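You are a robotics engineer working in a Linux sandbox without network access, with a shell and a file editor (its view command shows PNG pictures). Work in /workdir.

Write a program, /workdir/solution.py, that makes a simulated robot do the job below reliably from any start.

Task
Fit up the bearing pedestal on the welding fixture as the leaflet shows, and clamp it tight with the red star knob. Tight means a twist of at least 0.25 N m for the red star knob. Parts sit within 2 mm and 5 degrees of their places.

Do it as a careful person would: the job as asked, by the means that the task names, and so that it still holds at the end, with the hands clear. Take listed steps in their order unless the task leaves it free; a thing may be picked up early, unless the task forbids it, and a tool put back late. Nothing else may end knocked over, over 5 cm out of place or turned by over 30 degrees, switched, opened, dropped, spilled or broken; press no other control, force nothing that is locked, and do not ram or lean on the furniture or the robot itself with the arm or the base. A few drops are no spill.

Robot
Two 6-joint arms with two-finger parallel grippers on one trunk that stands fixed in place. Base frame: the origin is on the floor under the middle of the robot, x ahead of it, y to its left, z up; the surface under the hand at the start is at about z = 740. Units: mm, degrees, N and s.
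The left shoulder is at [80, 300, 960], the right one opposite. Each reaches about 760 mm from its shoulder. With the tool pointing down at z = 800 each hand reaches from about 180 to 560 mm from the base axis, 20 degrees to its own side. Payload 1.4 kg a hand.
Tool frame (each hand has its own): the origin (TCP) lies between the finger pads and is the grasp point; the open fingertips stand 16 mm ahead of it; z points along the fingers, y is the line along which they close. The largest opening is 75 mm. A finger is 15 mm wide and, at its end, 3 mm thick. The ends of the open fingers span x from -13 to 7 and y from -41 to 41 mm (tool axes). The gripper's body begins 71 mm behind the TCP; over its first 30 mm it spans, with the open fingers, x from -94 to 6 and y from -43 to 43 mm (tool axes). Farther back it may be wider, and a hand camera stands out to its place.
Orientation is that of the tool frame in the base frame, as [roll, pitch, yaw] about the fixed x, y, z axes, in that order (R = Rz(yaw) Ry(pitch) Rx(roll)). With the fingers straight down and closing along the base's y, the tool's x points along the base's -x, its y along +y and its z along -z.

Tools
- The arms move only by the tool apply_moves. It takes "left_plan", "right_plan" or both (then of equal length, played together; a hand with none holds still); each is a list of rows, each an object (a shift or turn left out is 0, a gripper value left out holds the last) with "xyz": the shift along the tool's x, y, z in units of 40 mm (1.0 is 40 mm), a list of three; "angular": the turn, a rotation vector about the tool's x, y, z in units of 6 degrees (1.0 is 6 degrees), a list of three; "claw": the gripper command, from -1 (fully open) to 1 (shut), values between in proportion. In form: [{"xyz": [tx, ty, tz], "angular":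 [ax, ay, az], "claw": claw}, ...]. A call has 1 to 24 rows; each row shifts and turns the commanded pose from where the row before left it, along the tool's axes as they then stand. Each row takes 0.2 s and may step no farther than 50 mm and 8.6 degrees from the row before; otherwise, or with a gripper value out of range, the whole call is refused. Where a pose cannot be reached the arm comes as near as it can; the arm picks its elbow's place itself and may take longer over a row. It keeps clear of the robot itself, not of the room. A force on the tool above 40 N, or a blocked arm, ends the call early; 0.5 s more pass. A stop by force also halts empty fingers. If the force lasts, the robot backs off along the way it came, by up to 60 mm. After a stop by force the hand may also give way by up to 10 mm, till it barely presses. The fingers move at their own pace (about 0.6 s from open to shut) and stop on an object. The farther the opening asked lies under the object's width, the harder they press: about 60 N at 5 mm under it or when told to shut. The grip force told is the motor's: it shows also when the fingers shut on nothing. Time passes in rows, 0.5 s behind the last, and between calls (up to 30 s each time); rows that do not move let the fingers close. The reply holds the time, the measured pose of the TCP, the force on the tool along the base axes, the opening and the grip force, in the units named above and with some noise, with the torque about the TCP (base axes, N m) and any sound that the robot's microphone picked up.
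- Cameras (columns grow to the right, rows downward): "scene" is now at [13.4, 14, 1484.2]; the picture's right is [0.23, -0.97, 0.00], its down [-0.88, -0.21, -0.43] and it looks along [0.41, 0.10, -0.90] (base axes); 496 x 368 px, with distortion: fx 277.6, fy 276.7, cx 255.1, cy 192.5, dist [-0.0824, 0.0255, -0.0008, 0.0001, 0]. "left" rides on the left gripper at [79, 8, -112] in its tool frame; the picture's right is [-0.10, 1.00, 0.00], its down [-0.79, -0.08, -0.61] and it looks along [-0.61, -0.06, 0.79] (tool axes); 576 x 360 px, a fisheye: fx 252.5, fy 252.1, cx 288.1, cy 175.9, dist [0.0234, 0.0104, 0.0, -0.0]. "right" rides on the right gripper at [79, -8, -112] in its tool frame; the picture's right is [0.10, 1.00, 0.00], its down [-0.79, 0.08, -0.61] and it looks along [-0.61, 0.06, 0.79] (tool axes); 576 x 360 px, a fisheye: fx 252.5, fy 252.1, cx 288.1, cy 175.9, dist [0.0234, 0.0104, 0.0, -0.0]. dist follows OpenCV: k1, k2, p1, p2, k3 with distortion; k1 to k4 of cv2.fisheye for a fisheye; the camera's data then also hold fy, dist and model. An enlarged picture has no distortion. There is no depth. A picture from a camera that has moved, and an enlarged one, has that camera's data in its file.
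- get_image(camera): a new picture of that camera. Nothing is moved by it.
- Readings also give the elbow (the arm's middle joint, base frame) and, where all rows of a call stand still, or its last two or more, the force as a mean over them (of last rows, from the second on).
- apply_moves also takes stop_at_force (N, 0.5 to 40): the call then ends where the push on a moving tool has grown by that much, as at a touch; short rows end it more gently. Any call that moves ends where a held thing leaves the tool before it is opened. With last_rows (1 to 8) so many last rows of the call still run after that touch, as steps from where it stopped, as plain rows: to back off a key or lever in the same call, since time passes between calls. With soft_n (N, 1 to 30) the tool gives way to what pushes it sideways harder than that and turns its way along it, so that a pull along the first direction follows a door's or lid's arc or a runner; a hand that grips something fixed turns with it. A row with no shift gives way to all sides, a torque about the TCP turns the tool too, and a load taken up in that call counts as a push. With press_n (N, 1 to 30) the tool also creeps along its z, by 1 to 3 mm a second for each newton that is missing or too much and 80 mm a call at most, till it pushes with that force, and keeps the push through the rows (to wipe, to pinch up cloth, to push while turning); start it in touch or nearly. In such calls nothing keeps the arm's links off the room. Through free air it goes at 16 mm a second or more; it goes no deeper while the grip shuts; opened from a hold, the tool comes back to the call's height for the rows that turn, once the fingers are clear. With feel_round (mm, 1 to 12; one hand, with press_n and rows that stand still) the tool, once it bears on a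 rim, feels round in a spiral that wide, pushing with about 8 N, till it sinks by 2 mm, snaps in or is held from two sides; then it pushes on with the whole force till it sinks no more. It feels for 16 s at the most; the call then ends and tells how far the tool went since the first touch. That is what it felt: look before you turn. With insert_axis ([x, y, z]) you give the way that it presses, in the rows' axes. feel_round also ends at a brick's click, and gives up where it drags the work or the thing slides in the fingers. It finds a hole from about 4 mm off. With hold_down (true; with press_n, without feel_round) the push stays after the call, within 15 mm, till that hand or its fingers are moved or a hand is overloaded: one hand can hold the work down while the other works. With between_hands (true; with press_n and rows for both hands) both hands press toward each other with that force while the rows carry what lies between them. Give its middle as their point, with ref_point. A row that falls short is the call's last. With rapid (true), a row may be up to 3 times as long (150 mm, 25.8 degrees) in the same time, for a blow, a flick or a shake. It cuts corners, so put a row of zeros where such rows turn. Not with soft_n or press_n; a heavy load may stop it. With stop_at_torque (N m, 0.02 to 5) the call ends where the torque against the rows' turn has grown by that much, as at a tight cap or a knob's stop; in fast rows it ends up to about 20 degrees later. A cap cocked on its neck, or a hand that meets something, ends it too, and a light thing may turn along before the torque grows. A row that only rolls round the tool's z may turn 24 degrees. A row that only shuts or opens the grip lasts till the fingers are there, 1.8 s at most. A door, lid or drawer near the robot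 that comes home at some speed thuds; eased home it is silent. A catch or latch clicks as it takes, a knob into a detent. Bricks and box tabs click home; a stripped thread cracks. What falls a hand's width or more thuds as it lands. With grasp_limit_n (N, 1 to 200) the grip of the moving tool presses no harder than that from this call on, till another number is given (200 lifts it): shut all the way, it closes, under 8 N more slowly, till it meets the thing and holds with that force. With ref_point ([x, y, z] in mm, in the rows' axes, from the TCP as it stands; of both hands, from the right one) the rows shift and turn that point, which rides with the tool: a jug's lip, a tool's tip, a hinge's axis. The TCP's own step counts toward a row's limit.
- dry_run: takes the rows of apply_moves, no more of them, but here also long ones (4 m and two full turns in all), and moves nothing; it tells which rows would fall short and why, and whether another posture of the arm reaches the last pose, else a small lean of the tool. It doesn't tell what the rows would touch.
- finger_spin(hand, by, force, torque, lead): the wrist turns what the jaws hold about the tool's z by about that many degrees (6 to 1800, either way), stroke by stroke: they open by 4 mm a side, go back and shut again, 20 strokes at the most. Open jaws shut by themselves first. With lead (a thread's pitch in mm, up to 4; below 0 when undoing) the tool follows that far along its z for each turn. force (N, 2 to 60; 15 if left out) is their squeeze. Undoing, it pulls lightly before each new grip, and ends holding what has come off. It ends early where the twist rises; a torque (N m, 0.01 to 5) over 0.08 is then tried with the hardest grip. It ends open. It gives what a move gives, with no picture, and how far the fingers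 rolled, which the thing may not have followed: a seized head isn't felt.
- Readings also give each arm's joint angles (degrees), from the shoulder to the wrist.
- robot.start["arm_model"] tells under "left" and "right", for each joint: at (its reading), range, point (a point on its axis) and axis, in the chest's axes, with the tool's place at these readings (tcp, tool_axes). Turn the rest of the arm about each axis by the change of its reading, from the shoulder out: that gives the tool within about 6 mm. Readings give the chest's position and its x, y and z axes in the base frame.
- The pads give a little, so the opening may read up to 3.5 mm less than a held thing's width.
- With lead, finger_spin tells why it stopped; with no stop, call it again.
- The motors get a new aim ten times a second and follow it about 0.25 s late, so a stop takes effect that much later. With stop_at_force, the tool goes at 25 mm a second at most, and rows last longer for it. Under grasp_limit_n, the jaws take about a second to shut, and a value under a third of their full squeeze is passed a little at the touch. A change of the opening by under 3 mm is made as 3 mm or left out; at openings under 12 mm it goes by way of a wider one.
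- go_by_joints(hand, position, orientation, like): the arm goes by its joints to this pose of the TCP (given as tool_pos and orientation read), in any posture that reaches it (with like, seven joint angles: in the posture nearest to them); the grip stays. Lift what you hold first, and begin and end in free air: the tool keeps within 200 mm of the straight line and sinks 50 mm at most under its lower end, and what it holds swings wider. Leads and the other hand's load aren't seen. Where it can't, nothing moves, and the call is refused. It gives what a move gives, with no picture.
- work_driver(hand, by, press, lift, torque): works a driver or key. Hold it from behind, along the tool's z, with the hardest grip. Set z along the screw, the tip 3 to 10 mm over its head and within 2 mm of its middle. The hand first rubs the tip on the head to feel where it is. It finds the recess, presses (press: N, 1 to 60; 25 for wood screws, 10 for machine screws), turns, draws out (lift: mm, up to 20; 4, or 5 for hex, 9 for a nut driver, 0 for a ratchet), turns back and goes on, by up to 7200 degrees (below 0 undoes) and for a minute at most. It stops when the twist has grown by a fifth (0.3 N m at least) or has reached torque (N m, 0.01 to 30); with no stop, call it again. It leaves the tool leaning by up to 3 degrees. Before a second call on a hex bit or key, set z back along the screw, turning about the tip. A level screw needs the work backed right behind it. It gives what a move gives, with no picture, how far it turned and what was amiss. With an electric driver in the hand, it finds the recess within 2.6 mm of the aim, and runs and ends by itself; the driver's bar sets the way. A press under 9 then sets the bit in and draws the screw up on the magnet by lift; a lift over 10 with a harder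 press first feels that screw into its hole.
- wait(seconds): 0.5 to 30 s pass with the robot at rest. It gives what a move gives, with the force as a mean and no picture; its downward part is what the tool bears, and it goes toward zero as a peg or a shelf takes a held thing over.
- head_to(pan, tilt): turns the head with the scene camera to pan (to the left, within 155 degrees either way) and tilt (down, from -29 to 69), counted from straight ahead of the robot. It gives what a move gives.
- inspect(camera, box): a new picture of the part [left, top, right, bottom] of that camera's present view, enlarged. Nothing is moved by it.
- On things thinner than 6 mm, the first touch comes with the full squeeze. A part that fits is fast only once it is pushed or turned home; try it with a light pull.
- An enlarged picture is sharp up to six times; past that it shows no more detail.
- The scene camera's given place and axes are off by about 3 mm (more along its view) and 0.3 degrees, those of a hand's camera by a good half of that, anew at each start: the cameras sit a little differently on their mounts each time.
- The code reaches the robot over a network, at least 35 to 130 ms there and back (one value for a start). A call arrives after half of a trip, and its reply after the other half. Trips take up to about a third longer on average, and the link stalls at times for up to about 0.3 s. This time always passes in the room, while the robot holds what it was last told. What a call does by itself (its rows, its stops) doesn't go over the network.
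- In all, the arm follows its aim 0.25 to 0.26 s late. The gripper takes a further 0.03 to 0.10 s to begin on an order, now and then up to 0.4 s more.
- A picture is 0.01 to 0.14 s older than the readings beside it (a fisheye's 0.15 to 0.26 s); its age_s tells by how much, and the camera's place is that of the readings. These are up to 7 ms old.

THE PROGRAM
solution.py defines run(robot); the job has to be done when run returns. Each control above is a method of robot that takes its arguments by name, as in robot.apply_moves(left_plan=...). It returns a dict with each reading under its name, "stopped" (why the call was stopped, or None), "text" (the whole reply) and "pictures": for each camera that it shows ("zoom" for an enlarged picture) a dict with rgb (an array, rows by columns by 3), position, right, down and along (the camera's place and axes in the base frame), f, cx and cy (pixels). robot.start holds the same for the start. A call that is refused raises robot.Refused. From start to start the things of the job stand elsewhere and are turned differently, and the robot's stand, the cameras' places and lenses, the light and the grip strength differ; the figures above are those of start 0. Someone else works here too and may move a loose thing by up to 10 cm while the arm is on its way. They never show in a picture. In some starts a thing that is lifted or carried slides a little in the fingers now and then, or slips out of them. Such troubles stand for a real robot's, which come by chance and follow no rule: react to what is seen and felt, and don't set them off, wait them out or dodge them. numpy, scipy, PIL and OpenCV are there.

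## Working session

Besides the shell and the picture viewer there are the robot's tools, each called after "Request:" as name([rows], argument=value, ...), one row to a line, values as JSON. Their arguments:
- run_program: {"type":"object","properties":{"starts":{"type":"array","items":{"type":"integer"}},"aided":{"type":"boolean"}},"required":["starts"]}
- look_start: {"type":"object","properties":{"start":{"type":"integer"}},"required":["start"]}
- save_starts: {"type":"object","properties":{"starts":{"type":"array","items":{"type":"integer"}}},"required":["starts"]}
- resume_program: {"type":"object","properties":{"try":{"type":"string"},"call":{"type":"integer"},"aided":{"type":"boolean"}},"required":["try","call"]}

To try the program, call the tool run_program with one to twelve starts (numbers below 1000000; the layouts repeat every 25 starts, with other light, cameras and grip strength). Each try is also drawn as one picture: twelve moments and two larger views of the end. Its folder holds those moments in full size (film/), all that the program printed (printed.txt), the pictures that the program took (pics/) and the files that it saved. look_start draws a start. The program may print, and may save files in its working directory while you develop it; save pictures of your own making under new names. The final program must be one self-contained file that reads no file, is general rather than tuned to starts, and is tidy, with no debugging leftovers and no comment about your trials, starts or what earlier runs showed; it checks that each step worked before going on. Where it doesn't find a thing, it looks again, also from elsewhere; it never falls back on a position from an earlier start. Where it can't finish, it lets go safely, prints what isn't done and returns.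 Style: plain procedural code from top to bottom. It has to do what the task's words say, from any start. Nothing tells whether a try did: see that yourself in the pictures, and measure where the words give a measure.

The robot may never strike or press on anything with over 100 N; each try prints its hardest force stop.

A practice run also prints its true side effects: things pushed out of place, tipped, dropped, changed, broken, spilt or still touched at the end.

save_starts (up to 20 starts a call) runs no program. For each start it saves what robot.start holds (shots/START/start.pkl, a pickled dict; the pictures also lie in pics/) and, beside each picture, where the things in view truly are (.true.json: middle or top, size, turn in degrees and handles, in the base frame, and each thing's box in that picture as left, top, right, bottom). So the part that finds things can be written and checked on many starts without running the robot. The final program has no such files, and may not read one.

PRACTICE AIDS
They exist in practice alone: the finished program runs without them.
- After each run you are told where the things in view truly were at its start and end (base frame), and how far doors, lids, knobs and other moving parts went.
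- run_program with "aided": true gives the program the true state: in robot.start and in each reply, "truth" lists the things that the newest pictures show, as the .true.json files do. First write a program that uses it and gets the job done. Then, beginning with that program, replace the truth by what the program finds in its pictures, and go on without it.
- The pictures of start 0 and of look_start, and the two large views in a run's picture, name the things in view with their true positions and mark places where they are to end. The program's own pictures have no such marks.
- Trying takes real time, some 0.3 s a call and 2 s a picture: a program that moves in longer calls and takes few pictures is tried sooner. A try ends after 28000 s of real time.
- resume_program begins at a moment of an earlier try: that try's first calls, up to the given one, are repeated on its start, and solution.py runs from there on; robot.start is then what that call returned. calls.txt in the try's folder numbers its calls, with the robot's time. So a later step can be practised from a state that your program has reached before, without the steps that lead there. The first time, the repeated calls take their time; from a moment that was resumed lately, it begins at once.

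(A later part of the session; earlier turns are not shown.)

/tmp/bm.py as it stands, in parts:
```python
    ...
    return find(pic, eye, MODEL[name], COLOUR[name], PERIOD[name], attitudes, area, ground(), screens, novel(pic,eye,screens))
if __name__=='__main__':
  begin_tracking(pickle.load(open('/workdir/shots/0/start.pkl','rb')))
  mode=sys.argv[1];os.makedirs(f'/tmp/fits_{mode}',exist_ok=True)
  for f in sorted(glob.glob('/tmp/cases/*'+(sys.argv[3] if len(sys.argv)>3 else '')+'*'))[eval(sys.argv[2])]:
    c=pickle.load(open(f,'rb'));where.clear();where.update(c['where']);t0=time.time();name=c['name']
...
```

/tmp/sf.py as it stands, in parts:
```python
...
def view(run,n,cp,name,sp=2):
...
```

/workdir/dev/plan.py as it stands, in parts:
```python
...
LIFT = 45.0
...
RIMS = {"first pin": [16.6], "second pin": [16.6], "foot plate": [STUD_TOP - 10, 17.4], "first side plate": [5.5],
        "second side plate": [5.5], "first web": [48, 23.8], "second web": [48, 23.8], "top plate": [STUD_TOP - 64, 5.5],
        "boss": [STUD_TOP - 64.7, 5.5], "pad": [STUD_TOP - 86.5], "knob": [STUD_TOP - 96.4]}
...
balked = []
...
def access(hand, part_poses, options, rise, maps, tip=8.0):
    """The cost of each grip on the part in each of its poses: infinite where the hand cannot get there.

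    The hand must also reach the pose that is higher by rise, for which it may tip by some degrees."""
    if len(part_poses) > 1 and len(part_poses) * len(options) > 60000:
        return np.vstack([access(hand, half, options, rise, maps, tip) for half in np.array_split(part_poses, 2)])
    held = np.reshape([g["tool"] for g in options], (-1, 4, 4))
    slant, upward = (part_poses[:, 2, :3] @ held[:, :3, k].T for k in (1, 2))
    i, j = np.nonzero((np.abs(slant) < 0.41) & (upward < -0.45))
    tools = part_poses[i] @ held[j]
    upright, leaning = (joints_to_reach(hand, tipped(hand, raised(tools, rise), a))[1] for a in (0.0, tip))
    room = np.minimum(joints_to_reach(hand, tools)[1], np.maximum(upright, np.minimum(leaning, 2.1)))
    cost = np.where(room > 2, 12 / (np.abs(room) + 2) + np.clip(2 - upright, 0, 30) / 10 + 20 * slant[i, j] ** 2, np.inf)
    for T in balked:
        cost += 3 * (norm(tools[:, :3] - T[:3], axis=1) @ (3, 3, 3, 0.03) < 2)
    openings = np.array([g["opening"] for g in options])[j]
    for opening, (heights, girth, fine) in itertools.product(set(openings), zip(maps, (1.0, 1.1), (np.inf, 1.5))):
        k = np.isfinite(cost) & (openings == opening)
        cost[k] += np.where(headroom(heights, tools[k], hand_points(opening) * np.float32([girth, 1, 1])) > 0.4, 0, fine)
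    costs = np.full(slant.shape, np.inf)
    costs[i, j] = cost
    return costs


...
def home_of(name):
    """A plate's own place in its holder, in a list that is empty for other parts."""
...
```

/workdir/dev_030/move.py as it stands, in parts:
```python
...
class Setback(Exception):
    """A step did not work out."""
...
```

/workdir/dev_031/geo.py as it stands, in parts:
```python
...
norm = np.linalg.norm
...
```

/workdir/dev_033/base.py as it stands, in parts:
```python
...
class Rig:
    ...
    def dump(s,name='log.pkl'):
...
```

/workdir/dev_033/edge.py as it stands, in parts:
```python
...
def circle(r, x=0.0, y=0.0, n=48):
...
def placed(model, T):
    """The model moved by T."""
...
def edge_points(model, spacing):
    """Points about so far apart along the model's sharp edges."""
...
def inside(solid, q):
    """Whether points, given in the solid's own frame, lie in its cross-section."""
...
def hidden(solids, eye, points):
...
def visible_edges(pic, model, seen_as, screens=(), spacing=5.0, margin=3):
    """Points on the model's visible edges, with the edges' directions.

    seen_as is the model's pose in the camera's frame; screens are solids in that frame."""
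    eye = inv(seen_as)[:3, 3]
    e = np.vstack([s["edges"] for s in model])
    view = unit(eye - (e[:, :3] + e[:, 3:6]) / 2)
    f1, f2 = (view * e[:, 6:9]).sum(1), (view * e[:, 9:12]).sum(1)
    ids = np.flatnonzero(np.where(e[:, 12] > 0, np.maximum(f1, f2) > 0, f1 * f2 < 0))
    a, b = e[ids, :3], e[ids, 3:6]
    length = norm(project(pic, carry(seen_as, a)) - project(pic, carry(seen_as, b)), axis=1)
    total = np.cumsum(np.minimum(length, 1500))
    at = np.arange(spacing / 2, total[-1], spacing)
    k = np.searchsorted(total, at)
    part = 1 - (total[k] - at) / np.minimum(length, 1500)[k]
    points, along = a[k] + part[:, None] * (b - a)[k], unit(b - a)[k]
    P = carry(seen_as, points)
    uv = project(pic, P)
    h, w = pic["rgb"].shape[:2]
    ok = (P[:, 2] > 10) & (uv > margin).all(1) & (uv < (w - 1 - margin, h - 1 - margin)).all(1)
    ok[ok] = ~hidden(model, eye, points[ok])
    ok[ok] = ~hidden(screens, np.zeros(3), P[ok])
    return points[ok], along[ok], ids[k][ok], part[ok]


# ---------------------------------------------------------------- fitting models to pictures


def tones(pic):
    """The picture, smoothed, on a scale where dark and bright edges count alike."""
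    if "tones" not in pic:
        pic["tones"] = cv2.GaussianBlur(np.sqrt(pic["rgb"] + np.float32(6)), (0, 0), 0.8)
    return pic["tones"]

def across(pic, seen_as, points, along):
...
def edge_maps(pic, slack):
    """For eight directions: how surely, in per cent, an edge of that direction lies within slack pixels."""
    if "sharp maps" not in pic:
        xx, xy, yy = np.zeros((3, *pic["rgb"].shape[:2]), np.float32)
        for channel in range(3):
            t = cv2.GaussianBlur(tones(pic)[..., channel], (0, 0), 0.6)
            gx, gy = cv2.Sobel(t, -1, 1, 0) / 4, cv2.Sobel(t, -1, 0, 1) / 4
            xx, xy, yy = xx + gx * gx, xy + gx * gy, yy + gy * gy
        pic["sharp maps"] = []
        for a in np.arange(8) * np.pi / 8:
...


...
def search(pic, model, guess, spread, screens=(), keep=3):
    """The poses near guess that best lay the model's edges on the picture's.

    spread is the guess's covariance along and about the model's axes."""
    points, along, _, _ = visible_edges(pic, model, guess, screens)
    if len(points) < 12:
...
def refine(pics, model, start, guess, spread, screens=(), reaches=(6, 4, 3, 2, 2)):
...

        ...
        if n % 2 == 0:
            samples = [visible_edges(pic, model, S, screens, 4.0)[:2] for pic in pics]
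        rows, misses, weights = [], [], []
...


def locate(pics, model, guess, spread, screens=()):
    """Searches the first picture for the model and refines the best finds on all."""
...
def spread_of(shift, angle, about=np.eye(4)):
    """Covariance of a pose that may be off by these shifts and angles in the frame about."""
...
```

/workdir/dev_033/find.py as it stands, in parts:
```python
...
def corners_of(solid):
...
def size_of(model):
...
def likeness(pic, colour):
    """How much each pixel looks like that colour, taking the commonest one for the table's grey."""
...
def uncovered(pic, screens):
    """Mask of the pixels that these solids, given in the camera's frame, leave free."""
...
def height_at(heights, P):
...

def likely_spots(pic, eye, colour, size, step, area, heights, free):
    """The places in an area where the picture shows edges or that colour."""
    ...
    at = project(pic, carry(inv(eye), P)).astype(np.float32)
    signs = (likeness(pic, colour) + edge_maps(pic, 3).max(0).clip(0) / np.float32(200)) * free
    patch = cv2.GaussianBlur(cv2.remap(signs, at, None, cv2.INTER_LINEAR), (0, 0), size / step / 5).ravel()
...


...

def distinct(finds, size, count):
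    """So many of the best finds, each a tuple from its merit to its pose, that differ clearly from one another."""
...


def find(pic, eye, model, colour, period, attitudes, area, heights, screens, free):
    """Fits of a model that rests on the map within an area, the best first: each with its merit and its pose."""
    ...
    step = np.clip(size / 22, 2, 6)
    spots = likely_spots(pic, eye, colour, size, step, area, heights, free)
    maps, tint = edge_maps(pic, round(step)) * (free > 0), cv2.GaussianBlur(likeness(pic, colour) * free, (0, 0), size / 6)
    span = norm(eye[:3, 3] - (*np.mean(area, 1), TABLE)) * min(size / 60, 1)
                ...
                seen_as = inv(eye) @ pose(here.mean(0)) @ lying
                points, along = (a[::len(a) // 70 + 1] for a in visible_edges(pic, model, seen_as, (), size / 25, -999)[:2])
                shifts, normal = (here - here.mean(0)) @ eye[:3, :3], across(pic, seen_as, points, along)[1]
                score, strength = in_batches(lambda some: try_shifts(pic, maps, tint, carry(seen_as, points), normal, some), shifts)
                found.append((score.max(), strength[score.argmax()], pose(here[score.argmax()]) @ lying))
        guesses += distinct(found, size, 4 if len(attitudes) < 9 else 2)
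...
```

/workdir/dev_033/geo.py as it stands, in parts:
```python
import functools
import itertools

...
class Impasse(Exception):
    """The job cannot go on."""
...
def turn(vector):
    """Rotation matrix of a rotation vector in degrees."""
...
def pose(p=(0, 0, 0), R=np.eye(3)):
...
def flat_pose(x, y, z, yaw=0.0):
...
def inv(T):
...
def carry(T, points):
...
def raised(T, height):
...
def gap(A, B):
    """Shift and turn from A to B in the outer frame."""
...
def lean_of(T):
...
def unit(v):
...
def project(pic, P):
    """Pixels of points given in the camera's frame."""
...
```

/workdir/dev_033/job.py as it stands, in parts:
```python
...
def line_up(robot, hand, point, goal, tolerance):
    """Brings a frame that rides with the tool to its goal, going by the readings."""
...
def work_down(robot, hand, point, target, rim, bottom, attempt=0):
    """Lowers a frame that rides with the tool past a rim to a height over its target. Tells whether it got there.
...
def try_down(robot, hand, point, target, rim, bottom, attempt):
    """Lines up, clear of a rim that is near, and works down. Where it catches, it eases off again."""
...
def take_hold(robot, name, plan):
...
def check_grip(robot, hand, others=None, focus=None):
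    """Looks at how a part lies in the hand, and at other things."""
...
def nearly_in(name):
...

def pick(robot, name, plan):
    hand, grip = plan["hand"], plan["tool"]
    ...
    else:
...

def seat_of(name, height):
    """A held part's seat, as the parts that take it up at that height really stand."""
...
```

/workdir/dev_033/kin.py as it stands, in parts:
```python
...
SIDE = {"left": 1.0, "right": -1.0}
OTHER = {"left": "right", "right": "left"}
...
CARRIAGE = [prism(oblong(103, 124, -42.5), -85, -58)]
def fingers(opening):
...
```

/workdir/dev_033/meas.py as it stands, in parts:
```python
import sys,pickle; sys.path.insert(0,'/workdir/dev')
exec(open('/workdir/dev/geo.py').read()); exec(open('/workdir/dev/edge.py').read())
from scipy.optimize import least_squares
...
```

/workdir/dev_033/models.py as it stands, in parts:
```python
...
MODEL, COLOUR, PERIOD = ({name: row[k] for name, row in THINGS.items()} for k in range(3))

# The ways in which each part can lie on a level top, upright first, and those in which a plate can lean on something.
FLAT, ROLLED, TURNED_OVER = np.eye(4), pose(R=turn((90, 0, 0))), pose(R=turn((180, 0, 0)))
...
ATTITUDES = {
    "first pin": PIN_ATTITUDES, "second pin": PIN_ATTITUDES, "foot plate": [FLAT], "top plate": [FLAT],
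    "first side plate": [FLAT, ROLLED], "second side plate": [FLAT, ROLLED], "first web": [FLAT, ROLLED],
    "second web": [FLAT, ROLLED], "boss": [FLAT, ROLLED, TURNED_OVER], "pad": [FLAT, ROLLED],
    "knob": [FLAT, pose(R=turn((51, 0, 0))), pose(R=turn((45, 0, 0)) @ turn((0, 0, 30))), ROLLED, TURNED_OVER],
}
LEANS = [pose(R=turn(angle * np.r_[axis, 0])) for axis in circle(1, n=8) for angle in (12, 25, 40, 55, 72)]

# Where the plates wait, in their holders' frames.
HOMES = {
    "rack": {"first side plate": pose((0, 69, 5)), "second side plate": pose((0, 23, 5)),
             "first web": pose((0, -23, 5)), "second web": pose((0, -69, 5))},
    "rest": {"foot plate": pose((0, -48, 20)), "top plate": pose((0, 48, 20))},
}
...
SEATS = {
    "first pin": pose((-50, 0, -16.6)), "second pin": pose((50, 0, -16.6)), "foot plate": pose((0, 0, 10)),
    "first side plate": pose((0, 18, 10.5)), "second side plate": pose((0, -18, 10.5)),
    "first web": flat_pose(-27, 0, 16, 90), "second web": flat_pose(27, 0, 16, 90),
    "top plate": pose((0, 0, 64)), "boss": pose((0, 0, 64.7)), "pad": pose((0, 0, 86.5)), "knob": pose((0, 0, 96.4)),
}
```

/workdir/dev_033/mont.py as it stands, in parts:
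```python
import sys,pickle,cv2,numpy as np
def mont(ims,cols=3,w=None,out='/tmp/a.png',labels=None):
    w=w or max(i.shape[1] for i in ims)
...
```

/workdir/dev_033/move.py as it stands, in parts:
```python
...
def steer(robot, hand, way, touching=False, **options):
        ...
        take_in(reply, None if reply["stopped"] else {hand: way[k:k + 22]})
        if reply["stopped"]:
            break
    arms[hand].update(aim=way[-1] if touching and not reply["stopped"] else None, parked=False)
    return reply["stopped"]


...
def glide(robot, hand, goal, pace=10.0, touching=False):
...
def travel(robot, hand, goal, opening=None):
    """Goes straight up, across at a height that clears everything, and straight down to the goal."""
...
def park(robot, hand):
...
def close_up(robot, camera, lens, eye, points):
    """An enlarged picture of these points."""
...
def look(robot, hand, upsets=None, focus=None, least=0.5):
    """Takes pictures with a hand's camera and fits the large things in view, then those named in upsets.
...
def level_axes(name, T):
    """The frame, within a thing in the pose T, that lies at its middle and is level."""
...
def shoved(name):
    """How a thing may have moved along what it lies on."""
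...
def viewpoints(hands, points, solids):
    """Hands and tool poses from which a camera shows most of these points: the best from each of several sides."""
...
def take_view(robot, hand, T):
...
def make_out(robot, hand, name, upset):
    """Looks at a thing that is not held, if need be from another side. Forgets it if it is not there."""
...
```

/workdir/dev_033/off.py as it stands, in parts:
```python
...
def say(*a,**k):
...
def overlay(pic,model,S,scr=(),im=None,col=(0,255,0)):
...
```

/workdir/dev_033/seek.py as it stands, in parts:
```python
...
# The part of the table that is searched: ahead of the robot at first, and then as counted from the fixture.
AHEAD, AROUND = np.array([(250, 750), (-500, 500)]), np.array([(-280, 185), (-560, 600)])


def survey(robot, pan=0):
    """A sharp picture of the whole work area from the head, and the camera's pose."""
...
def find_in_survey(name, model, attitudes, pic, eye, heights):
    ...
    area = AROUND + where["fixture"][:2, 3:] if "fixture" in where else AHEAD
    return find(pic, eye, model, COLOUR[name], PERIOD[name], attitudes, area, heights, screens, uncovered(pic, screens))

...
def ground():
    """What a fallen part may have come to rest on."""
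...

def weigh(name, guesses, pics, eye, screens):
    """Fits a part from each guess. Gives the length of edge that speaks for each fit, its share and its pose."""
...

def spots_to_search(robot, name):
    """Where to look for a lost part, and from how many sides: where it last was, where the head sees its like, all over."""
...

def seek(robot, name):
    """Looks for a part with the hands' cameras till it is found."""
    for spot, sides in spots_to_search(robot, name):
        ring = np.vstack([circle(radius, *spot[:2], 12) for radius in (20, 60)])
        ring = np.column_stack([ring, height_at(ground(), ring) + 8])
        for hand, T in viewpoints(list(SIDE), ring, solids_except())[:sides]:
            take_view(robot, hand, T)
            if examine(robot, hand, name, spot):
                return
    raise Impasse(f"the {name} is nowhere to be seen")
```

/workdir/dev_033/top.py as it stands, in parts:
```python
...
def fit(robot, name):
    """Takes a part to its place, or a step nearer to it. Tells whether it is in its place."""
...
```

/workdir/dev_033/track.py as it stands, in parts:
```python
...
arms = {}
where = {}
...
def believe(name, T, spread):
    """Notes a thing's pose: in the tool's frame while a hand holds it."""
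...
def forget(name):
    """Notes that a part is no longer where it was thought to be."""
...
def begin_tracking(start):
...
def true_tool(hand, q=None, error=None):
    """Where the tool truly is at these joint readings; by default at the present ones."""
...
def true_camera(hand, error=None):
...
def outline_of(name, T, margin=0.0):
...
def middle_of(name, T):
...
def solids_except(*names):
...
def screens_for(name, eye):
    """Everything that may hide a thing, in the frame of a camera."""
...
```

```bash
cd /workdir; python3 - <<'E'
import numpy as np
a=np.load('/tmp/st.npy'); print(len(a))
roll,lean,pitch=a[:,5],a[:,4],a[:,3]
print('rows lean, cols roll: n/stops/highF')
edges=np.arange(-120,121,20)
print(' '*5+''.join(f'{e:>11}' for e in edges[:-1]))
for l in range(20,160,10):
    s=f'{l:>5}'
    for e in edges[:-1]:
        k=(lean>=l)&(lean<l+10)&(roll>=e)&(roll<e+20)
        s+=f'{k.sum():>6}/{int(a[k,6].sum())}/{int((a[k,7]>25).sum()):<2}' if k.any() else ' '*11
    print(s)
E
python3 dev/tr.py 034_60 396 408 | cut -c1-220
```

```text
19968
rows lean, cols roll: n/stops/highF
            -120       -100        -80        -60        -40        -20          0         20         40         60         80        100
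   20                                                                                                                                    
   30               88/0/17   204/1/5     25/0/0                                                 23/0/0                22/0/0            
   40    27/0/0     34/0/0    347/0/0    358/0/0     98/0/0                            1/0/0    140/0/0     23/0/0      7/0/0     28/0/0 
   50    16/0/0    128/0/0    501/0/0    340/0/0     48/0/0                            1/0/0     15/0/0    146/8/1     13/0/0      4/0/0 
   60    11/0/0     36/0/0    722/0/0   1128/0/0    212/0/0     73/0/0                           16/0/0                15/0/0     30/0/0 
   70              196/2/1    767/2/3   1195/0/0    614/0/0    244/0/1                18/0/0     46/0/0      1/0/0      1/0/0     68/0/0 
   80               12/0/0     33/0/0    209/0/0    600/0/0   2221/0/5   1247/0/0     57/0/0    113/0/0      3/0/0     11/0/0            
   90                           2/0/0    114/0/0     57/0/0    627/1/1   1959/1/0   1001/0/0    136/0/0    205/0/0    189/0/0            
  100                          43/0/0     35/0/0      7/0/0               143/0/0    874/0/0    453/0/0    266/0/0     54/0/0            
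  110                          10/0/0     56/0/0     14/0/0                          184/0/0    281/0/0    178/0/0     51/0/0            
  120                          12/0/0                                                 79/0/0    114/0/0    109/0/0     69/0/0            
  130                                                                                  2/0/0     20/0/0     55/0/0      7/0/0            
  140                                                                                                       26/0/0                       
  150                                                                                                                                    
396 r 5 356.4 -543.9 765.0 q -59 51 98 40 55 74 F -3 14 8 T -0.8 0.4 -0.9 o 49.6 
397 r 5 358.0 -544.4 762.6 q -59 52 98 39 54 74 F -3 17 10 T -1.0 0.3 -1.0 o 49.6 
398 r 5 358.2 -543.9 761.8 q -59 52 98 39 54 74 F -2 12 10 T -1.0 0.3 -0.9 o 49.2 
399 r 3 358.3 -543.9 762.0 q -59 52 98 39 54 74 F -1 7 9 T -0.8 0.2 -0.8 o 49.2 
400 r 3 358.3 -544.1 762.0 q -59 52 98 40 54 74 F -4 18 9 T -0.7 -0.2 -0.9 o 49.6 
401 r 11 359.4 -543.5 764.7 q -59 52 98 40 54 74 F 1 7 -4 T 0.2 -0.2 -0.1 o 49.6 
403 r 3 359.5 -543.2 764.8 q -59 52 98 40 54 74 F -1 8 -2 T 0.2 -0.3 -0.2 o 53.6 
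404 r 12 358.8 -541.5 769.5 q -59 50 99 40 55 76 F 2 1 -7 T 0.6 -0.3 0.2 o 53.6 
406 r 3 358.9 -540.9 768.8 q -59 50 99 40 55 76 F 1 -1 -2 T 0.2 -0.1 0.1 o 57.6 
407 r 13 356.6 -535.4 817.5 q -59 43 99 48 54 76 F 1 2 -4 T 0.1 -0.1 -0.1 o 57.2 
408 r 4 356.6 -535.2 825.3 q -59 42 99 50 54 76 F 1 2 -4 T 0.1 -0.1 -0.1 o 57.2 
```

```bash
cd /workdir; cp -r dev dev_034; python3 - <<'E'
import re
p='/workdir/dev/edge.py'; s=open(p).read()
s=s.replace('''    return points[ok], along[ok], ids[k][ok], part[ok]

''','''    return points[ok], along[ok]


def telling_edges(pic, model, seen_as, screens, spacing=5.0):
    """The visible edges, less those that fall where the picture is marked as showing something else."""
    points, along = visible_edges(pic, model, seen_as, screens, spacing)
    u, v = np.round(project(pic, carry(seen_as, points))).astype(int).T
    keep = pic["free"][v, u] > 0 if "free" in pic else slice(None)
    return points[keep], along[keep]

''')
s=s.replace("points, along, _, _ = visible_edges(pic, model, guess, screens)","points, along = telling_edges(pic, model, guess, screens)")
s=s.replace("samples = [visible_edges(pic, model, S, screens, 4.0)[:2] for pic in pics]","samples = [telling_edges(pic, model, S, screens, 4.0) for pic in pics]")
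open(p,'w').write(s)
p='/workdir/dev/find.py'; s=open(p).read()
s=s.replace("size / 25, -999)[:2])","size / 25, -999))")
open(p,'w').write(s)
E
cat > /tmp/ft.py <<'E'
exec(open('/tmp/bm.py').read().split("if __name__")[0])
def mark(pic, eye, screens):
    free = uncovered(pic, [s for s in screens if norm(corners_of(s), axis=1).max() < 200])
    for other in where:
        seen_as = inv(eye) @ where[other]
        u, v = np.round(project(pic, carry(seen_as, visible_edges(pic, MODEL[other], seen_as, screens, 1.5)[0]))).astype(int).T
        free[v, u] = 0
    r=max(2,round(pic['f']/250))
    pic['free']=cv2.erode(free, cv2.getStructuringElement(cv2.MORPH_ELLIPSE,(2*r+1,)*2))
def face_points(name):
    lo,hi=outline_of(name,FLAT).min(0),outline_of(name,FLAT).max(0)
    P=np.random.default_rng(0).uniform(lo,hi,(1500,3))
    ok=np.zeros(len(P),bool)
    for s in MODEL[name]:
        q=carry(s['into'],P); ok|=(q>s['lo']).all(1)&(q<s['hi']).all(1)&inside(s,q)
    return P[ok][:300]
def feats(name,pic,eye,screens,T,spread):
    S,_,share=locate([pic],MODEL[name],inv(eye)@T,spread,screens)
    k=5*norm(S[:3,3])/pic['f']
    full=len(visible_edges(pic,MODEL[name],S,screens)[0])*k
    length=len(telling_edges(pic,MODEL[name],S,screens)[0])*k
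    P=carry(S,face_points(name)); P=P[~hidden(screens,np.zeros(3),P)]
    uv=project(pic,P); ok=(uv>1).all(1)&(uv<np.array(pic['rgb'].shape[1::-1])-2).all(1)
    u,v=np.round(uv[ok]).astype(int).T
    likeness(pic,COLOUR[name])
    h=np.array([x[v,u] for x in pic['hues']]).T
    own=np.ones(pic['rgb'].shape[:2],np.uint8); a,b=np.round(project(pic,carry(S,visible_edges(pic,MODEL[name],S,(),1.5)[0]))).astype(int).T; own[b,a]=0
    own=cv2.erode(own,np.ones((5,5)))
    edge_maps(pic,1); e=np.max(pic['sharp maps'],0)[v,u][own[v,u]>0]
    return dict(T=eye@S,share=share,full=full,length=length,h=h,e=e)
if __name__=='__main__':
  begin_tracking(pickle.load(open('/workdir/shots/0/start.pkl','rb')))
  os.makedirs('/tmp/ft',exist_ok=True)
  for f in sorted(glob.glob('/tmp/cases/*'))[eval(sys.argv[1])]:
    tag=f.split('/')[-1][:-4]
    if not os.path.exists(f'/tmp/fits_new/{tag}.pkl') or os.path.exists(f'/tmp/ft/{tag}.pkl'): continue
    c=pickle.load(open(f,'rb'));where.clear();where.update(c['where']);name=c['name'];pic,eye,screens=c['pic'],c['eye'],c['screens']
    mark(pic,eye,screens);out=[]
    for m,T in pickle.load(open(f'/tmp/fits_new/{tag}.pkl','rb')):
        if m>0.4: out.append(dict(feats(name,pic,eye,screens,T,spread_of((1.5,1.5,2),4,level_axes(name,T))),kind='f',m=m))
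    for T in home_of(name)+[raised(where['fixture']@SEATS[name],h) for h in (0,*RIMS[name])]:
        if norm(T[:2,3]-c['spot'][:2])<120:
            out.append(dict(feats(name,pic,eye,screens,T,spread_of((1.5,1.5,2),4,level_axes(name,T))),kind='u',m=0))
            if name in HOMES['rack']: out.append(dict(feats(name,pic,eye,screens,raised(T,4),spread_of((14,1,5),(5,9,1),pose((0,0,10)))),kind='w',m=0))
    for o in out: o['d']=norm(middle_of(name,o['T'])-c['true']);o['lean']=lean_of(o['T'])
    pickle.dump((name,out),open(f'/tmp/ft/{tag}.pkl','wb'))
E
time OMP_NUM_THREADS=1 timeout 560 python3 /tmp/ft.py 'slice(None)'; ls /tmp/ft | wc -l; wc -l /tmp/b_new.txt
```

```text
92
92 /tmp/b_new.txt
real	1m21.288s
user	1m19.893s
sys	0m0.503s
```

```bash
cd /workdir; cat > /tmp/fa.py <<'E'
exec(open('/workdir/dev/off.py').read())
def hs(name,h):
    if not len(h): return 0
    z=(h[:,:2]-COLOUR[name][0][:2])/COLOUR[name][1][:2]
    return (norm(z,axis=1)<2.5).mean()
def d(name,o): return f"{o['kind']} d{o['d']:3.0f} l{o['lean']:3.0f} s{o['share']:.2f} L{o['length']:3.0f}/{o['full']:3.0f} h{hs(name,o['h']):.2f} c{(o['e']>120).mean() if len(o['e']) else 0:.2f}"
ev=lambda name,o:o['length']*(o['share']-.4)*min(1,hs(name,o['h'])/.7)
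if __name__=='__main__':
 for f in sorted(glob.glob('/tmp/ft/*')):
    name,out=pickle.load(open(f,'rb'))
    t=[o for o in out if o['d']<8];w=[o for o in out if o['d']>12]
    t=max(t,key=lambda o:ev(name,o)) if t else None; w=max(w,key=lambda o:ev(name,o)) if w else None
    if eval(sys.argv[1]): print(f.split('/')[-1][:-4][1:22].ljust(21),d(name,t) if t else '-'.ljust(39),'|',d(name,w) if w else '-', 'BAD'*bool(w and(not t or ev(name,w)>ev(name,t))))
E
python3 /tmp/fa.py "not t or t['share']<.75 or hs(name,t['h'])<.7 or (w and ev(name,w)>.55*ev(name,t))"
```

```text
28_20_first-side-plat -                                       | f d121 l 97 s0.77 L446/462 h1.00 c0.00 BAD
28_20_foot-plate      f d  3 l  2 s0.92 L843/1048 h0.99 c0.00 | f d177 l 44 s0.88 L556/676 h1.00 c0.00 
30_21_first-pin       -                                       | f d213 l 91 s0.93 L171/171 h1.00 c0.83 BAD
30_21_foot-plate      f d  7 l  5 s0.90 L618/908 h1.00 c0.01 | f d173 l 51 s0.75 L714/714 h1.00 c1.00 
30_21_knob            f d  2 l 87 s0.75 L305/418 h1.00 c0.65 | f d 14 l 89 s0.50 L311/388 h0.97 c0.65 
30_22_boss            f d  7 l 88 s0.67 L271/271 h1.00 c0.67 | f d 15 l 95 s0.64 L312/312 h1.00 c0.55 BAD
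30_22_foot-plate      f d  3 l  2 s0.90 L821/1029 h0.99 c0.00 | f d214 l 43 s0.92 L694/694 h0.96 c0.00 
30_22_knob            f d  3 l 52 s0.72 L412/412 h1.00 c0.38 | f d 13 l 84 s0.52 L306/306 h0.90 c0.30 
30_22_second-side-pla f d  7 l 11 s0.75 L364/505 h0.10 c0.15 | f d201 l 44 s0.75 L519/519 h1.00 c0.00 BAD
30_23_first-side-plat f d  2 l112 s0.84 L393/543 h1.00 c0.00 | f d111 l 94 s0.84 L322/356 h0.99 c0.14 
30_24_foot-plate      f d  4 l  1 s0.99 L726/939 h0.99 c0.00 | f d153 l 46 s0.94 L556/588 h1.00 c0.00 
30_24_second-web      f d  4 l121 s0.82 L350/425 h0.99 c0.00 | f d 23 l 95 s0.70 L298/298 h1.00 c0.04 
30_26_foot-plate      f d  3 l  1 s0.91 L748/972 h1.00 c0.00 | f d168 l 67 s0.72 L660/672 h1.00 c1.00 
30_26_knob            f d  4 l  1 s0.70 L497/497 h0.94 c0.14 | f d 14 l 91 s0.51 L387/387 h0.88 c0.22 
30_26_pad             -                                       | f d 17 l 91 s0.41 L192/192 h0.90 c0.35 BAD
30_26_second-web      f d  4 l124 s0.96 L353/386 h0.99 c0.00 | f d 19 l 92 s0.84 L294/294 h1.00 c0.00 
30_27_first-web       f d  3 l 89 s1.00 L172/301 h1.00 c0.01 | f d 98 l 97 s0.81 L283/283 h1.00 c0.57 BAD
30_28_knob            f d  1 l  3 s0.74 L493/493 h0.91 c0.13 | f d 12 l 93 s0.51 L314/314 h0.82 c0.22 
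30_28_second-web      -                                       | f d 82 l 81 s0.72 L326/326 h0.99 c0.35 BAD
30_33_knob            f d  2 l  1 s0.74 L495/495 h0.92 c0.11 | f d 12 l 90 s0.50 L301/301 h0.82 c0.22 
30_33_second-side-pla w d  3 l  1 s0.97 L349/411 h0.14 c0.14 | f d163 l 97 s0.70 L421/421 h1.00 c0.00 BAD
30_35_first-web       f d  3 l 86 s1.00 L284/444 h0.94 c0.04 | f d 17 l 30 s0.81 L268/444 h0.92 c0.09 
31_13_131_second-pin  f d  1 l 75 s0.91 L182/182 h1.00 c0.76 | f d 15 l  1 s0.66 L208/208 h0.85 c0.62 
31_14_54_first-pin    f d  4 l 91 s0.68 L 79/100 h0.82 c0.66 | f d 18 l  2 s0.40 L137/148 h0.63 c0.89 
32_13_655_knob        f d  2 l  5 s0.64 L484/484 h0.94 c0.15 | f d 87 l 60 s0.40 L299/299 h0.00 c0.45 
32_51_635_knob        f d  2 l  2 s0.71 L422/422 h0.98 c0.13 | f d 13 l 90 s0.45 L307/307 h0.97 c0.40 
32_57_478_top-plate   f d  3 l  8 s0.79 L686/728 h0.98 c0.00 | f d204 l 42 s0.83 L423/436 h1.00 c0.00 
32_6_485_foot-plate   f d  1 l  1 s0.88 L672/941 h1.00 c0.06 | f d170 l 50 s0.77 L687/687 h1.00 c0.00 
33_18_515_first-web   w d  2 l  1 s0.84 L 71/231 h0.99 c0.44 | f d212 l 35 s0.79 L303/303 h0.41 c0.00 BAD
33_4_494_top-plate    f d  3 l  1 s0.90 L594/709 h1.00 c0.00 | f d200 l 47 s0.91 L442/487 h0.99 c0.00 
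33_4_666_pad          f d  2 l  2 s0.91 L263/286 h0.65 c0.09 | f d 28 l 98 s0.48 L186/201 h0.26 c0.49 
34_61_265_second-side w d  2 l  1 s0.95 L359/420 h0.15 c0.11 | f d186 l 41 s0.85 L465/465 h1.00 c0.00 BAD
34_61_725_knob        f d  1 l  5 s0.73 L489/489 h0.91 c0.19 | f d 15 l 92 s0.56 L364/364 h0.81 c0.23 
34_63_290_second-side f d  2 l  1 s0.85 L371/542 h0.99 c0.00 | f d 71 l  5 s0.74 L321/474 h1.00 c0.26 
34_63_457_second-web  f d  6 l 86 s0.94 L340/466 h0.96 c0.01 | f d 16 l 81 s0.79 L339/456 h0.92 c0.05 
34_65_356_second-side w d  2 l  1 s0.90 L242/387 h0.41 c0.00 | f d227 l 44 s0.73 L501/501 h1.00 c0.00 BAD
34_65_499_second-web  -                                       | f d 13 l 14 s0.80 L194/262 h0.82 c0.00 BAD
34_65_683_second-web  -                                       | f d 86 l 79 s0.75 L259/285 h1.00 c0.02 BAD
34_66_115_second-pin  f d  3 l 81 s0.83 L179/200 h1.00 c0.83 | f d 15 l  4 s0.64 L195/195 h0.76 c0.67 
34_66_451_first-web   w d  1 l  1 s0.97 L199/229 h0.17 c0.09 | f d194 l 89 s0.88 L270/333 h1.00 c0.00 BAD
```

```bash
cd /workdir; cat > /tmp/fv.py <<'E'
exec(open('/tmp/fa.py').read().split("if __name__")[0])
ims=[]
for tag in sys.argv[1:]:
    f=glob.glob(f'/tmp/ft/*{tag}*')[0];name,out=pickle.load(open(f,'rb'));c=pickle.load(open(f.replace('/ft/','/cases/'),'rb'))
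    t=[o for o in out if o['d']<8];w=[o for o in out if o['d']>12]
    im=gam(c['pic']['rgb'],.7)
    for l,col in((w,(255,0,0)),(t,(0,255,0))):
        if l: overlay(c['pic'],MODEL[name],inv(c['eye'])@max(l,key=lambda o:ev(name,o))['T'],c['screens'],im,col)
    cv2.circle(im,tuple(project(c['pic'],carry(inv(c['eye']),c['true'])).round().astype(int).tolist()),3,(0,255,255),1)
    im=im[::-1,::-1].copy();cv2.putText(im,tag,(3,14),0,.5,(255,255,0));ims.append(im)
while len(ims)%3: ims.append(ims[0]*0)
cv2.imwrite('/tmp/a.png',np.vstack([np.hstack(ims[i:i+3]) for i in range(0,len(ims),3)])[:,:,::-1])
E
python3 /tmp/fv.py 28_20_foot 30_22_foot 30_22_second-side 28_20_first-side 30_21_first-pin 30_28_second-web 34_61_265 34_65_499 33_18_515
```

```text
(no output)
```

View /tmp/a.png

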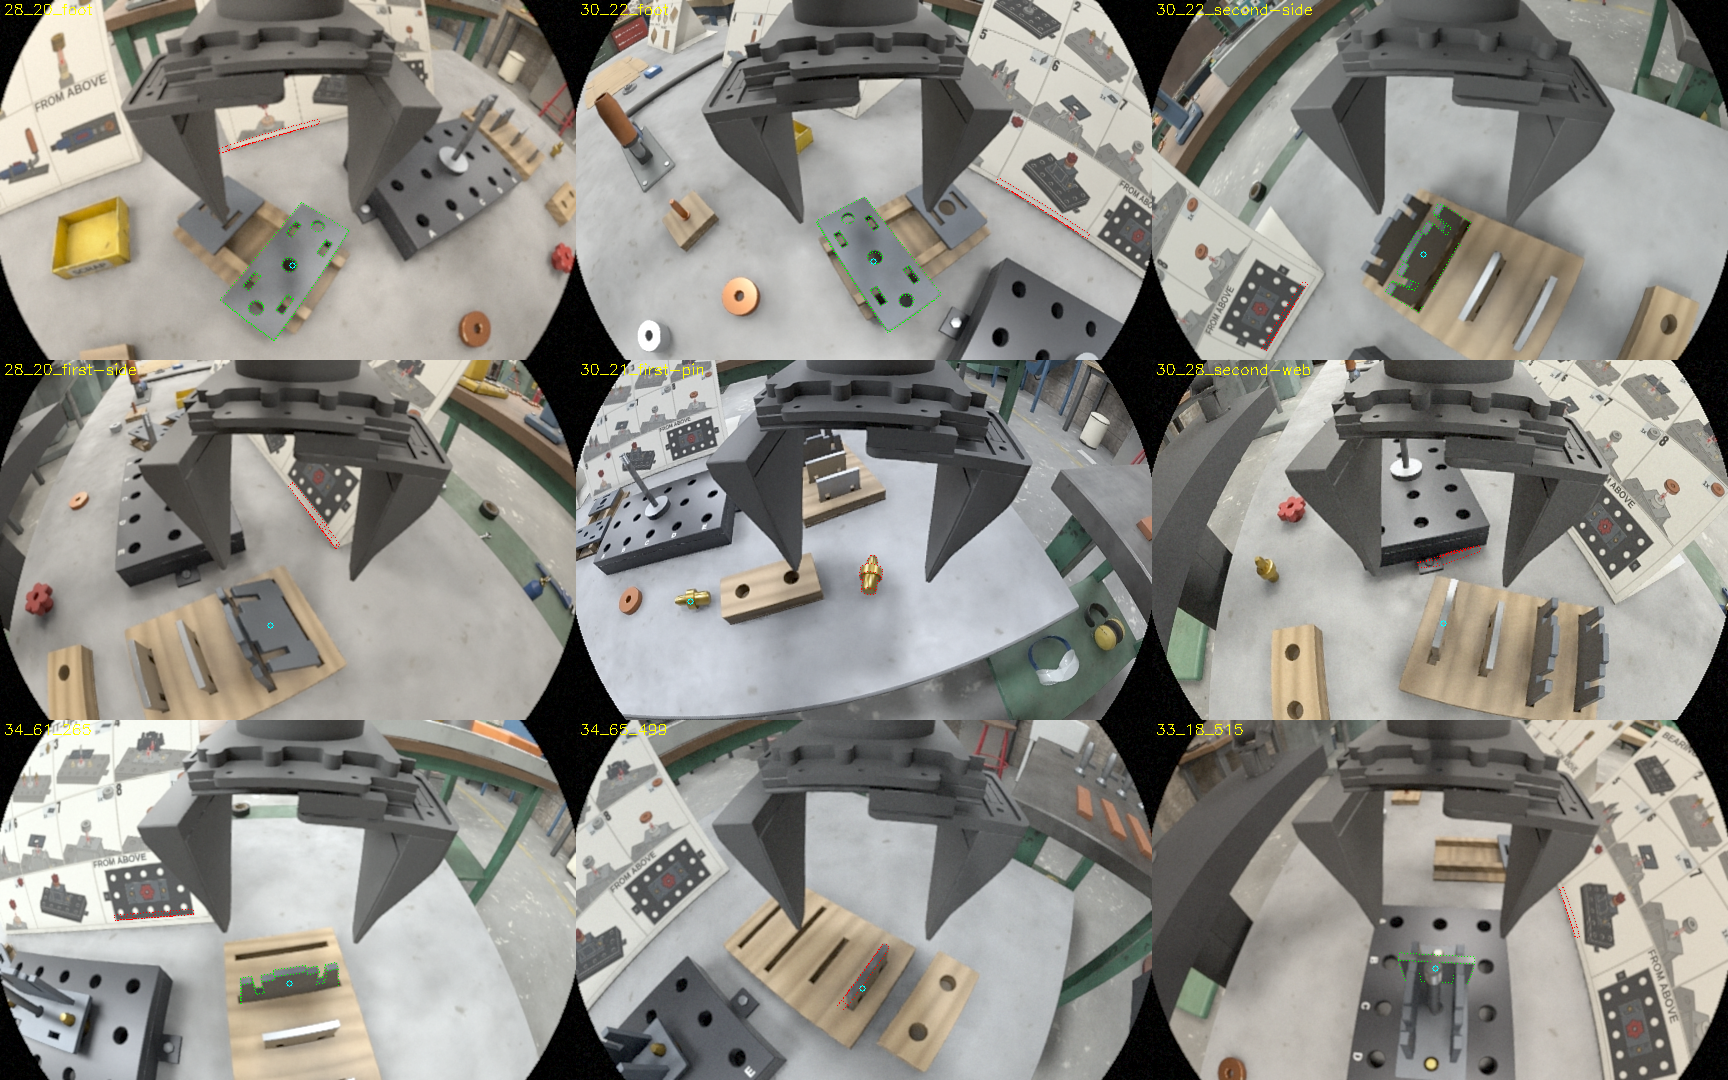

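```bash
cd /workdir; pkill -f bm.py; python3 - <<'E'
p='/workdir/dev/seek.py'; s=open(p).read()
s=s[:s.index('def weigh(')]+'''def mark_known(pic, hand, screens):
    """Marks where a hand camera's picture shows that hand, or the edges of things whose places are known."""
    arm, eye = arms[hand], true_camera(hand)
    free = uncovered(pic, placed(fingers(arm["opening"]) + CARRIAGE, inv(arm["mount"])))
    for name in where:
        seen_as = inv(eye) @ where[name]
        points = carry(seen_as, visible_edges(pic, MODEL[name], seen_as, screens, 1.5)[0])
        u, v = np.round(project(pic, points)).astype(int).T
        free[v, u] = 0
    pic["free"] = cv2.erode(free, cv2.getStructuringElement(cv2.MORPH_ELLIPSE, (2 * round(1 + pic["f"] / 300) + 1,) * 2))
    return pic


def weigh(name, pics, eye, screens, guess, spread):
    """Fits a part from a guess. Gives the evidence for the fit, the share of its edges found, and its pose."""
    seen_as, _, share = locate(pics, MODEL[name], inv(eye) @ guess, spread, screens)
    normal = across(pics[0], seen_as, *telling_edges(pics[0], MODEL[name], seen_as, screens))[1]
    extent = 5 * len(normal) * variety(normal) * norm(seen_as[:3, 3]) / pics[0]["f"] / size_of(MODEL[name])
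    return extent * (share - 0.35), share, eye @ seen_as


def roughly(name, T):
    """A guess at a part's pose, with the spread of one that was fitted in another picture."""
    return T, spread_of((1.5, 1.5, 2), 4, level_axes(name, T))


def weigh_closely(robot, hand, name, guesses, pic, screens):
    """Weighs each guess, a pose with its spread, in a close-up of it and its neighbours."""
    eye, fits = true_camera(hand), []
    while guesses:
        first = middle_of(name, guesses[0][0])
        near = [norm((middle_of(name, T) - first)[:2]) < size_of(MODEL[name]) / 2 for T, _ in guesses]
        group, guesses = list(itertools.compress(guesses, near)), list(itertools.compress(guesses, np.logical_not(near)))
        zoom = close_up(robot, hand, pic, eye, np.vstack([outline_of(name, T, 8) for T, _ in group]))
        pics = [mark_known(zoom, hand, screens), pic]
        fits += [weigh(name, pics, eye, screens, *guess) for guess in group]
    return fits


def usual_places(name, spot):
    """Guesses for a part that is in its holder or on the way into its seat, if these are near the spot."""
    poses = home_of(name) + [raised(where["fixture"] @ SEATS[name], height) for height in (0, *RIMS[name])]
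    poses = [T for T in poses if norm(T[:2, 3] - spot[:2]) < 120]
    askew = [(raised(T, 4), spread_of((14, 1, 5), (5, 9, 1), pose((0, 0, 10)))) for T in poses if name in HOMES["rack"]]
    return [roughly(name, T) for T in poses] + askew


def examine(robot, hand, name, spot):
    """Searches a hand camera's view round a spot for a part that may lie anyhow. Gives the likeliest fits."""
    look(robot, hand)
    eye = true_camera(hand)
    screens = screens_for(name, eye)
    pic = mark_known(robot.get_image(camera=hand)["pictures"][hand], hand, screens)
    area = np.clip(spot[:2, None] + (-160, 160), *(AROUND + where["fixture"][:2, 3:]).T[..., None])
    finds = find(pic, eye, MODEL[name], COLOUR[name], PERIOD[name], ATTITUDES[name] + LEANS[name], area, ground(), screens)
    guesses = [roughly(name, T) for merit, T in finds[:10] if merit > 0.45] + usual_places(name, spot)
    fits = weigh_closely(robot, hand, name, guesses, pic, screens)
    say('EXAMINE', name, spot, [(round(e, 2), round(s, 2), round(lean_of(T)), middle_of(name, T).round().tolist()) for e, s, T in distinct(fits, 20, 4)])
    return distinct([fit for fit in fits if fit[1] > 0.55], 20, 4)


def confirm(robot, name, suspects, eye):
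    """Looks at some fits again from another side, and believes the best one that holds there too."""
    points = carry(suspects[0][2], edge_points(MODEL[name], 10))
    way = unit(points.mean(0) - eye[:3, 3])
    views = viewpoints(list(SIDE), points, solids_except())
    views.sort(key=lambda view: unit(points.mean(0) - (view[1] @ arms[view[0]]["mount"])[:3, 3]) @ way > 0.955)
    if not views:
        return False
    hand, T = views[0]
    take_view(robot, hand, T)
    look(robot, hand)
    screens = screens_for(name, true_camera(hand))
    pic = mark_known(robot.get_image(camera=hand)["pictures"][hand], hand, screens)
    fits = []
    for earlier, _, guess in suspects:
        evidence, share, T = weigh_closely(robot, hand, name, [roughly(name, guess)], pic, screens)[0]
        say('CONFIRM', name, hand, round(earlier, 2), round(evidence, 2), round(share, 2), round(lean_of(T)), middle_of(name, T).round(), gap(guess, T).round())
        if share > 0.55 and earlier + evidence > 1.2:
            fits.append((earlier + evidence, T))
    if not fits:
        return False
    T = max(fits, key=lambda fit: fit[0])[1]
    if PERIOD[name] == 0 and lean_of(T) > 8:
        T = T @ flat_pose(0, 0, 0, np.degrees(np.arctan2(-T[2, 0], T[2, 1])))
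    believe(name, T, spread_of(1.5, 2.0, level_axes(name, T)))
    look(robot, hand, {name: None})
    return True


'''+s[s.index('def spots_to_search'):s.index('def seek(')]+'''def seek(robot, name):
    """Looks for a part with the hands' cameras till it shows in the same place from two sides."""
    searches[name] += 1
    for spot, sides in spots_to_search(robot, name):
        ring = np.vstack([circle(radius, *spot[:2], 12) for radius in (20, 60)])
        views = collections.deque(viewpoints(list(SIDE), np.column_stack([ring, height_at(ground(), ring) + 8]), solids_except()))
        views.rotate(1 - searches[name])
        for hand, T in list(views)[:sides]:
            take_view(robot, hand, T)
            suspects, eye = examine(robot, hand, name, spot), true_camera(hand)
            if suspects and confirm(robot, name, suspects, eye):
                return
    raise Impasse(f"the {name} is nowhere to be seen")
'''
s=s.replace('''    return find(pic, eye, model, COLOUR[name], PERIOD[name], attitudes, area, heights, screens, uncovered(pic, screens))''','''    pic["free"] = uncovered(pic, screens)
    return find(pic, eye, model, COLOUR[name], PERIOD[name], attitudes, area, heights, screens)''')
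s=s.replace('''np.array([(-280, 185), (-560, 600)])
''','''np.array([(-280, 185), (-560, 600)])

searches = collections.Counter()
''')
open(p,'w').write(s)

p='/workdir/dev/geo.py'; s=open(p).read()
s=s.replace("import functools\n","import collections\nimport functools\n"); open(p,'w').write(s)

p='/workdir/dev/find.py'; s=open(p).read()
s=s.replace('''def likely_spots(pic, eye, colour, size, step, area, heights, free):''','''def likely_spots(pic, eye, colour, size, step, area, heights):''')
s=s.replace('''np.float32(200)) * free''','''np.float32(200)) * pic["free"]''')
s=s.replace('''def find(pic, eye, model, colour, period, attitudes, area, heights, screens, free):''','''def find(pic, eye, model, colour, period, attitudes, area, heights, screens):''')
s=s.replace('''    spots = likely_spots(pic, eye, colour, size, step, area, heights, free)
''','''    spots, free = likely_spots(pic, eye, colour, size, step, area, heights), pic["free"]
''')
s=s.replace('''found.append((score.max(), strength''','''found.append((score.max() * variety(normal) ** 0.5, strength''')
s=s.replace('''def distinct(''','''def variety(normal):
    """1 for edges that run all ways alike, and 0 for edges that all run one way, like those of a plate seen edge-on."""
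    return 2 * np.sqrt(abs(np.linalg.det(normal.T @ normal))) / max(len(normal), 1)


def distinct(''')
open(p,'w').write(s)

p='/workdir/dev/models.py'; s=open(p).read()
s=s.replace("and those in which a plate can lean on something.","and those in which it can lean on something.")
s=s.replace('''LEANS = [pose(R=turn(angle * np.r_[axis, 0])) for axis in circle(1, n=8) for angle in (12, 25, 40, 55, 72)]
''','''ROUND_LEANS = [pose(R=turn((angle, 0, 0))) for angle in (20, 40, 60, 115, 135, 160)]
PLATE_LEANS = [pose(R=turn(angle * np.r_[axis, 0])) for axis in circle(1, n=8) for angle in (12, 25, 40, 55, 72)]
LEANS = {name: [lean @ ways[-1] for lean in PLATE_LEANS] if PERIOD[name] == 180 else ROUND_LEANS for name, ways in ATTITUDES.items()}
''')
open(p,'w').write(s)
E
cat > /tmp/bm.py <<'E'
exec(open('/workdir/dev/off.py').read())
import os
begin_tracking(pickle.load(open('/workdir/shots/0/start.pkl','rb')))
mode=sys.argv[1];os.makedirs(f'/tmp/fits_{mode}',exist_ok=True)
def setup(f):
    global true_camera
    c=pickle.load(open(f,'rb'));where.clear();where.update(c['where']);true_camera=lambda h,e=None:c['eye']
    c['hand']=c['hand'] or 'right'; arms[c['hand']]['opening']=75
    return c
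if __name__=='__main__':
  for f in [f for f in sorted(glob.glob('/tmp/cases/*')) if re.search(sys.argv[3],f)][eval(sys.argv[2])]:
    c=setup(f);t0=time.time();name,eye,screens,spot=c['name'],c['eye'],c['screens'],c['spot'];tag=f.split('/')[-1][:-4]
    pic=mark_known(c['pic'],c['hand'],screens)
    area = np.clip(spot[:2, None] + (-160, 160), *(AROUND + where["fixture"][:2, 3:]).T[..., None])
    finds = find(pic, eye, MODEL[name], COLOUR[name], PERIOD[name], ATTITUDES[name] + LEANS[name], area, ground(), screens)
    guesses = [roughly(name, T) for merit, T in finds[:10] if merit > 0.45] + usual_places(name, spot)
    fits=distinct([weigh(name,[pic],eye,screens,*g) for g in guesses],20,30)
    pickle.dump((finds,fits),open(f'/tmp/fits_{mode}/{tag}.pkl','wb'))
    h0=[k for k,(m,T) in enumerate(finds) if norm(middle_of(name,T)-c['true'])<9]
    hit=[k for k,(e,s,T) in enumerate(fits) if norm(middle_of(name,T)-c['true'])<9]
    w=[(e,s) for e,s,T in fits if norm(middle_of(name,T)-c['true'])>12]
    print(tag,'find',h0[0] if h0 else '-','rank',hit[0] if hit else 'MISS','e%.2f s%.2f'%fits[hit[0]][:2] if hit else '','w e%.2f s%.2f'%max(w,default=(0,0)),f'{time.time()-t0:.0f}s',flush=True)
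E
export OMP_NUM_THREADS=1; (python3 /tmp/bm.py v2 'slice(0,None,2)' . > /tmp/b2a.txt 2>&1 &); (python3 /tmp/bm.py v2 'slice(1,None,2)' . > /tmp/b2b.txt 2>&1 &) ; sleep 100; cat /tmp/b2a.txt /tmp/b2b.txt
```

```text
028_20_boss find 0 rank 0 e5.54 s0.87 w e0.00 s0.00 22s
028_20_foot-plate find 0 rank 0 e3.59 s0.93 w e0.00 s0.00 34s
028_20_pad find 0 rank 0 e5.64 s1.00 w e3.22 s0.72 13s
030_21_boss find 0 rank 0 e6.05 s0.93 w e0.00 s0.00 23s
028_20_first-side-plate find - rank MISS  w e1.45 s0.83 33s
028_20_knob find 0 rank 0 e4.15 s0.76 w e0.00 s0.00 33s
028_20_second-pin find 0 rank 0 e2.21 s0.89 w e1.10 s0.60 11s
030_21_first-pin find - rank MISS  w e2.26 s0.93 15s
```

```bash
pgrep -fa bm.py; cat /tmp/b2a.txt /tmp/b2b.txt | wc -l; cd /workdir; grep -c confirm dev/seek.py
```

```text
23
2
```

```bash
cd /workdir; python3 - <<'E'
p='/workdir/dev/job.py'; s=open(p).read()
old=s[s.index('def pick('):s.index('def seat_of')]
new='''def reach_for(robot, name, plan):
    """Brings the open fingers round a part, looking at it on the way."""
    hand, grip = plan["hand"], plan["tool"]
    tips = carry(where[name] @ grip, edge_points(fingers(plan["opening"]), 5))[:, 2].min()
    top = outline_of(name, where[name])[:, 2].max() - tips
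    park(robot, OTHER[hand])
    travel(robot, hand, raised(where[name] @ grip, max(LIFT, top + 14)), plan["opening"])
    make_out(robot, hand, name, shoved(name))
    travel(robot, hand, raised(where[name] @ grip, top + 14))
    for attempt in range(8):
        if look(robot, hand, {name: shoved(name)})[name] is False:
            forget(name)
            raise Setback(f"the {name} has moved")
        if attempt == 0:
            work_down(robot, hand, np.eye(4), where[name] @ grip, top, top + 4)
        if try_down(robot, hand, np.eye(4), where[name] @ grip, top, 0, attempt):
            return line_up(robot, hand, np.eye(4), where[name] @ grip, 2.0)
    raise Setback(f"the fingers did not get round the {name}")


def pick(robot, name, plan):
    """Takes a part up. After a failure the part is looked for afresh, and another grip is favoured."""
    hand = plan["hand"]
    try:
        reach_for(robot, name, plan)
        take_hold(robot, name, plan)
    except Setback:
        if name in where:
            balked.append(where[name] @ plan["tool"])
            forget(name)
        raise
    glide(robot, hand, raised(true_tool(hand), 7 if nearly_in(name) else LIFT), 6)
    check_grip(robot, hand)


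'''
s=s.replace(old,new); open(p,'w').write(s)
p='/workdir/dev/plan.py'; s=open(p).read()
s=s.replace("cost += 3 * (norm(tools[:, :3] - T[:3], axis=1) @ (3, 3, 3, 0.03) < 2)","cost += np.maximum(5 - norm(tools[:, :3] - T[:3], axis=1) @ (4, 4, 4, 0.03), 0)")
open(p,'w').write(s)
p='/workdir/dev/move.py'; s=open(p).read()
s=s.replace('''        if reply["stopped"]:
            break
''','''        if reply["stopped"]:
            break
    if any(word in (reply["stopped"] or "") for word in ("force", "blocked")):
        balked.append(true_tool(hand))
''')
open(p,'w').write(s)
E
grep -h STOP runs/03[1-4]*/printed.txt | sed 's/^\[[0-9]*\] //; s/row [0-9]*//; s/left hand\|right hand//; s/[0-9.]\+/N/g' | cut -c1-260 | sort | uniq -c | sort -rn | head; sleep 420; cat /tmp/b2a.txt /tmp/b2b.txt | wc -l
```

```text
     24 STOP stopped in  (): the torque grew by the amount asked; the commanded pose is now the measured one
     12 STOP stopped in  (): the force on the tool passed its limit at N N (the readings are from after the stop); the commanded pose is now the measured one
     11 STOP stopped in  (): the held thing left the tool; the commanded pose is now the measured one
      2 STOP stopped in  (): the arm was blocked (hand on something outside); the commanded pose is now the measured one
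56
```

```bash
sleep 570; cat /tmp/b2a.txt /tmp/b2b.txt | wc -l
```

```text
95
```

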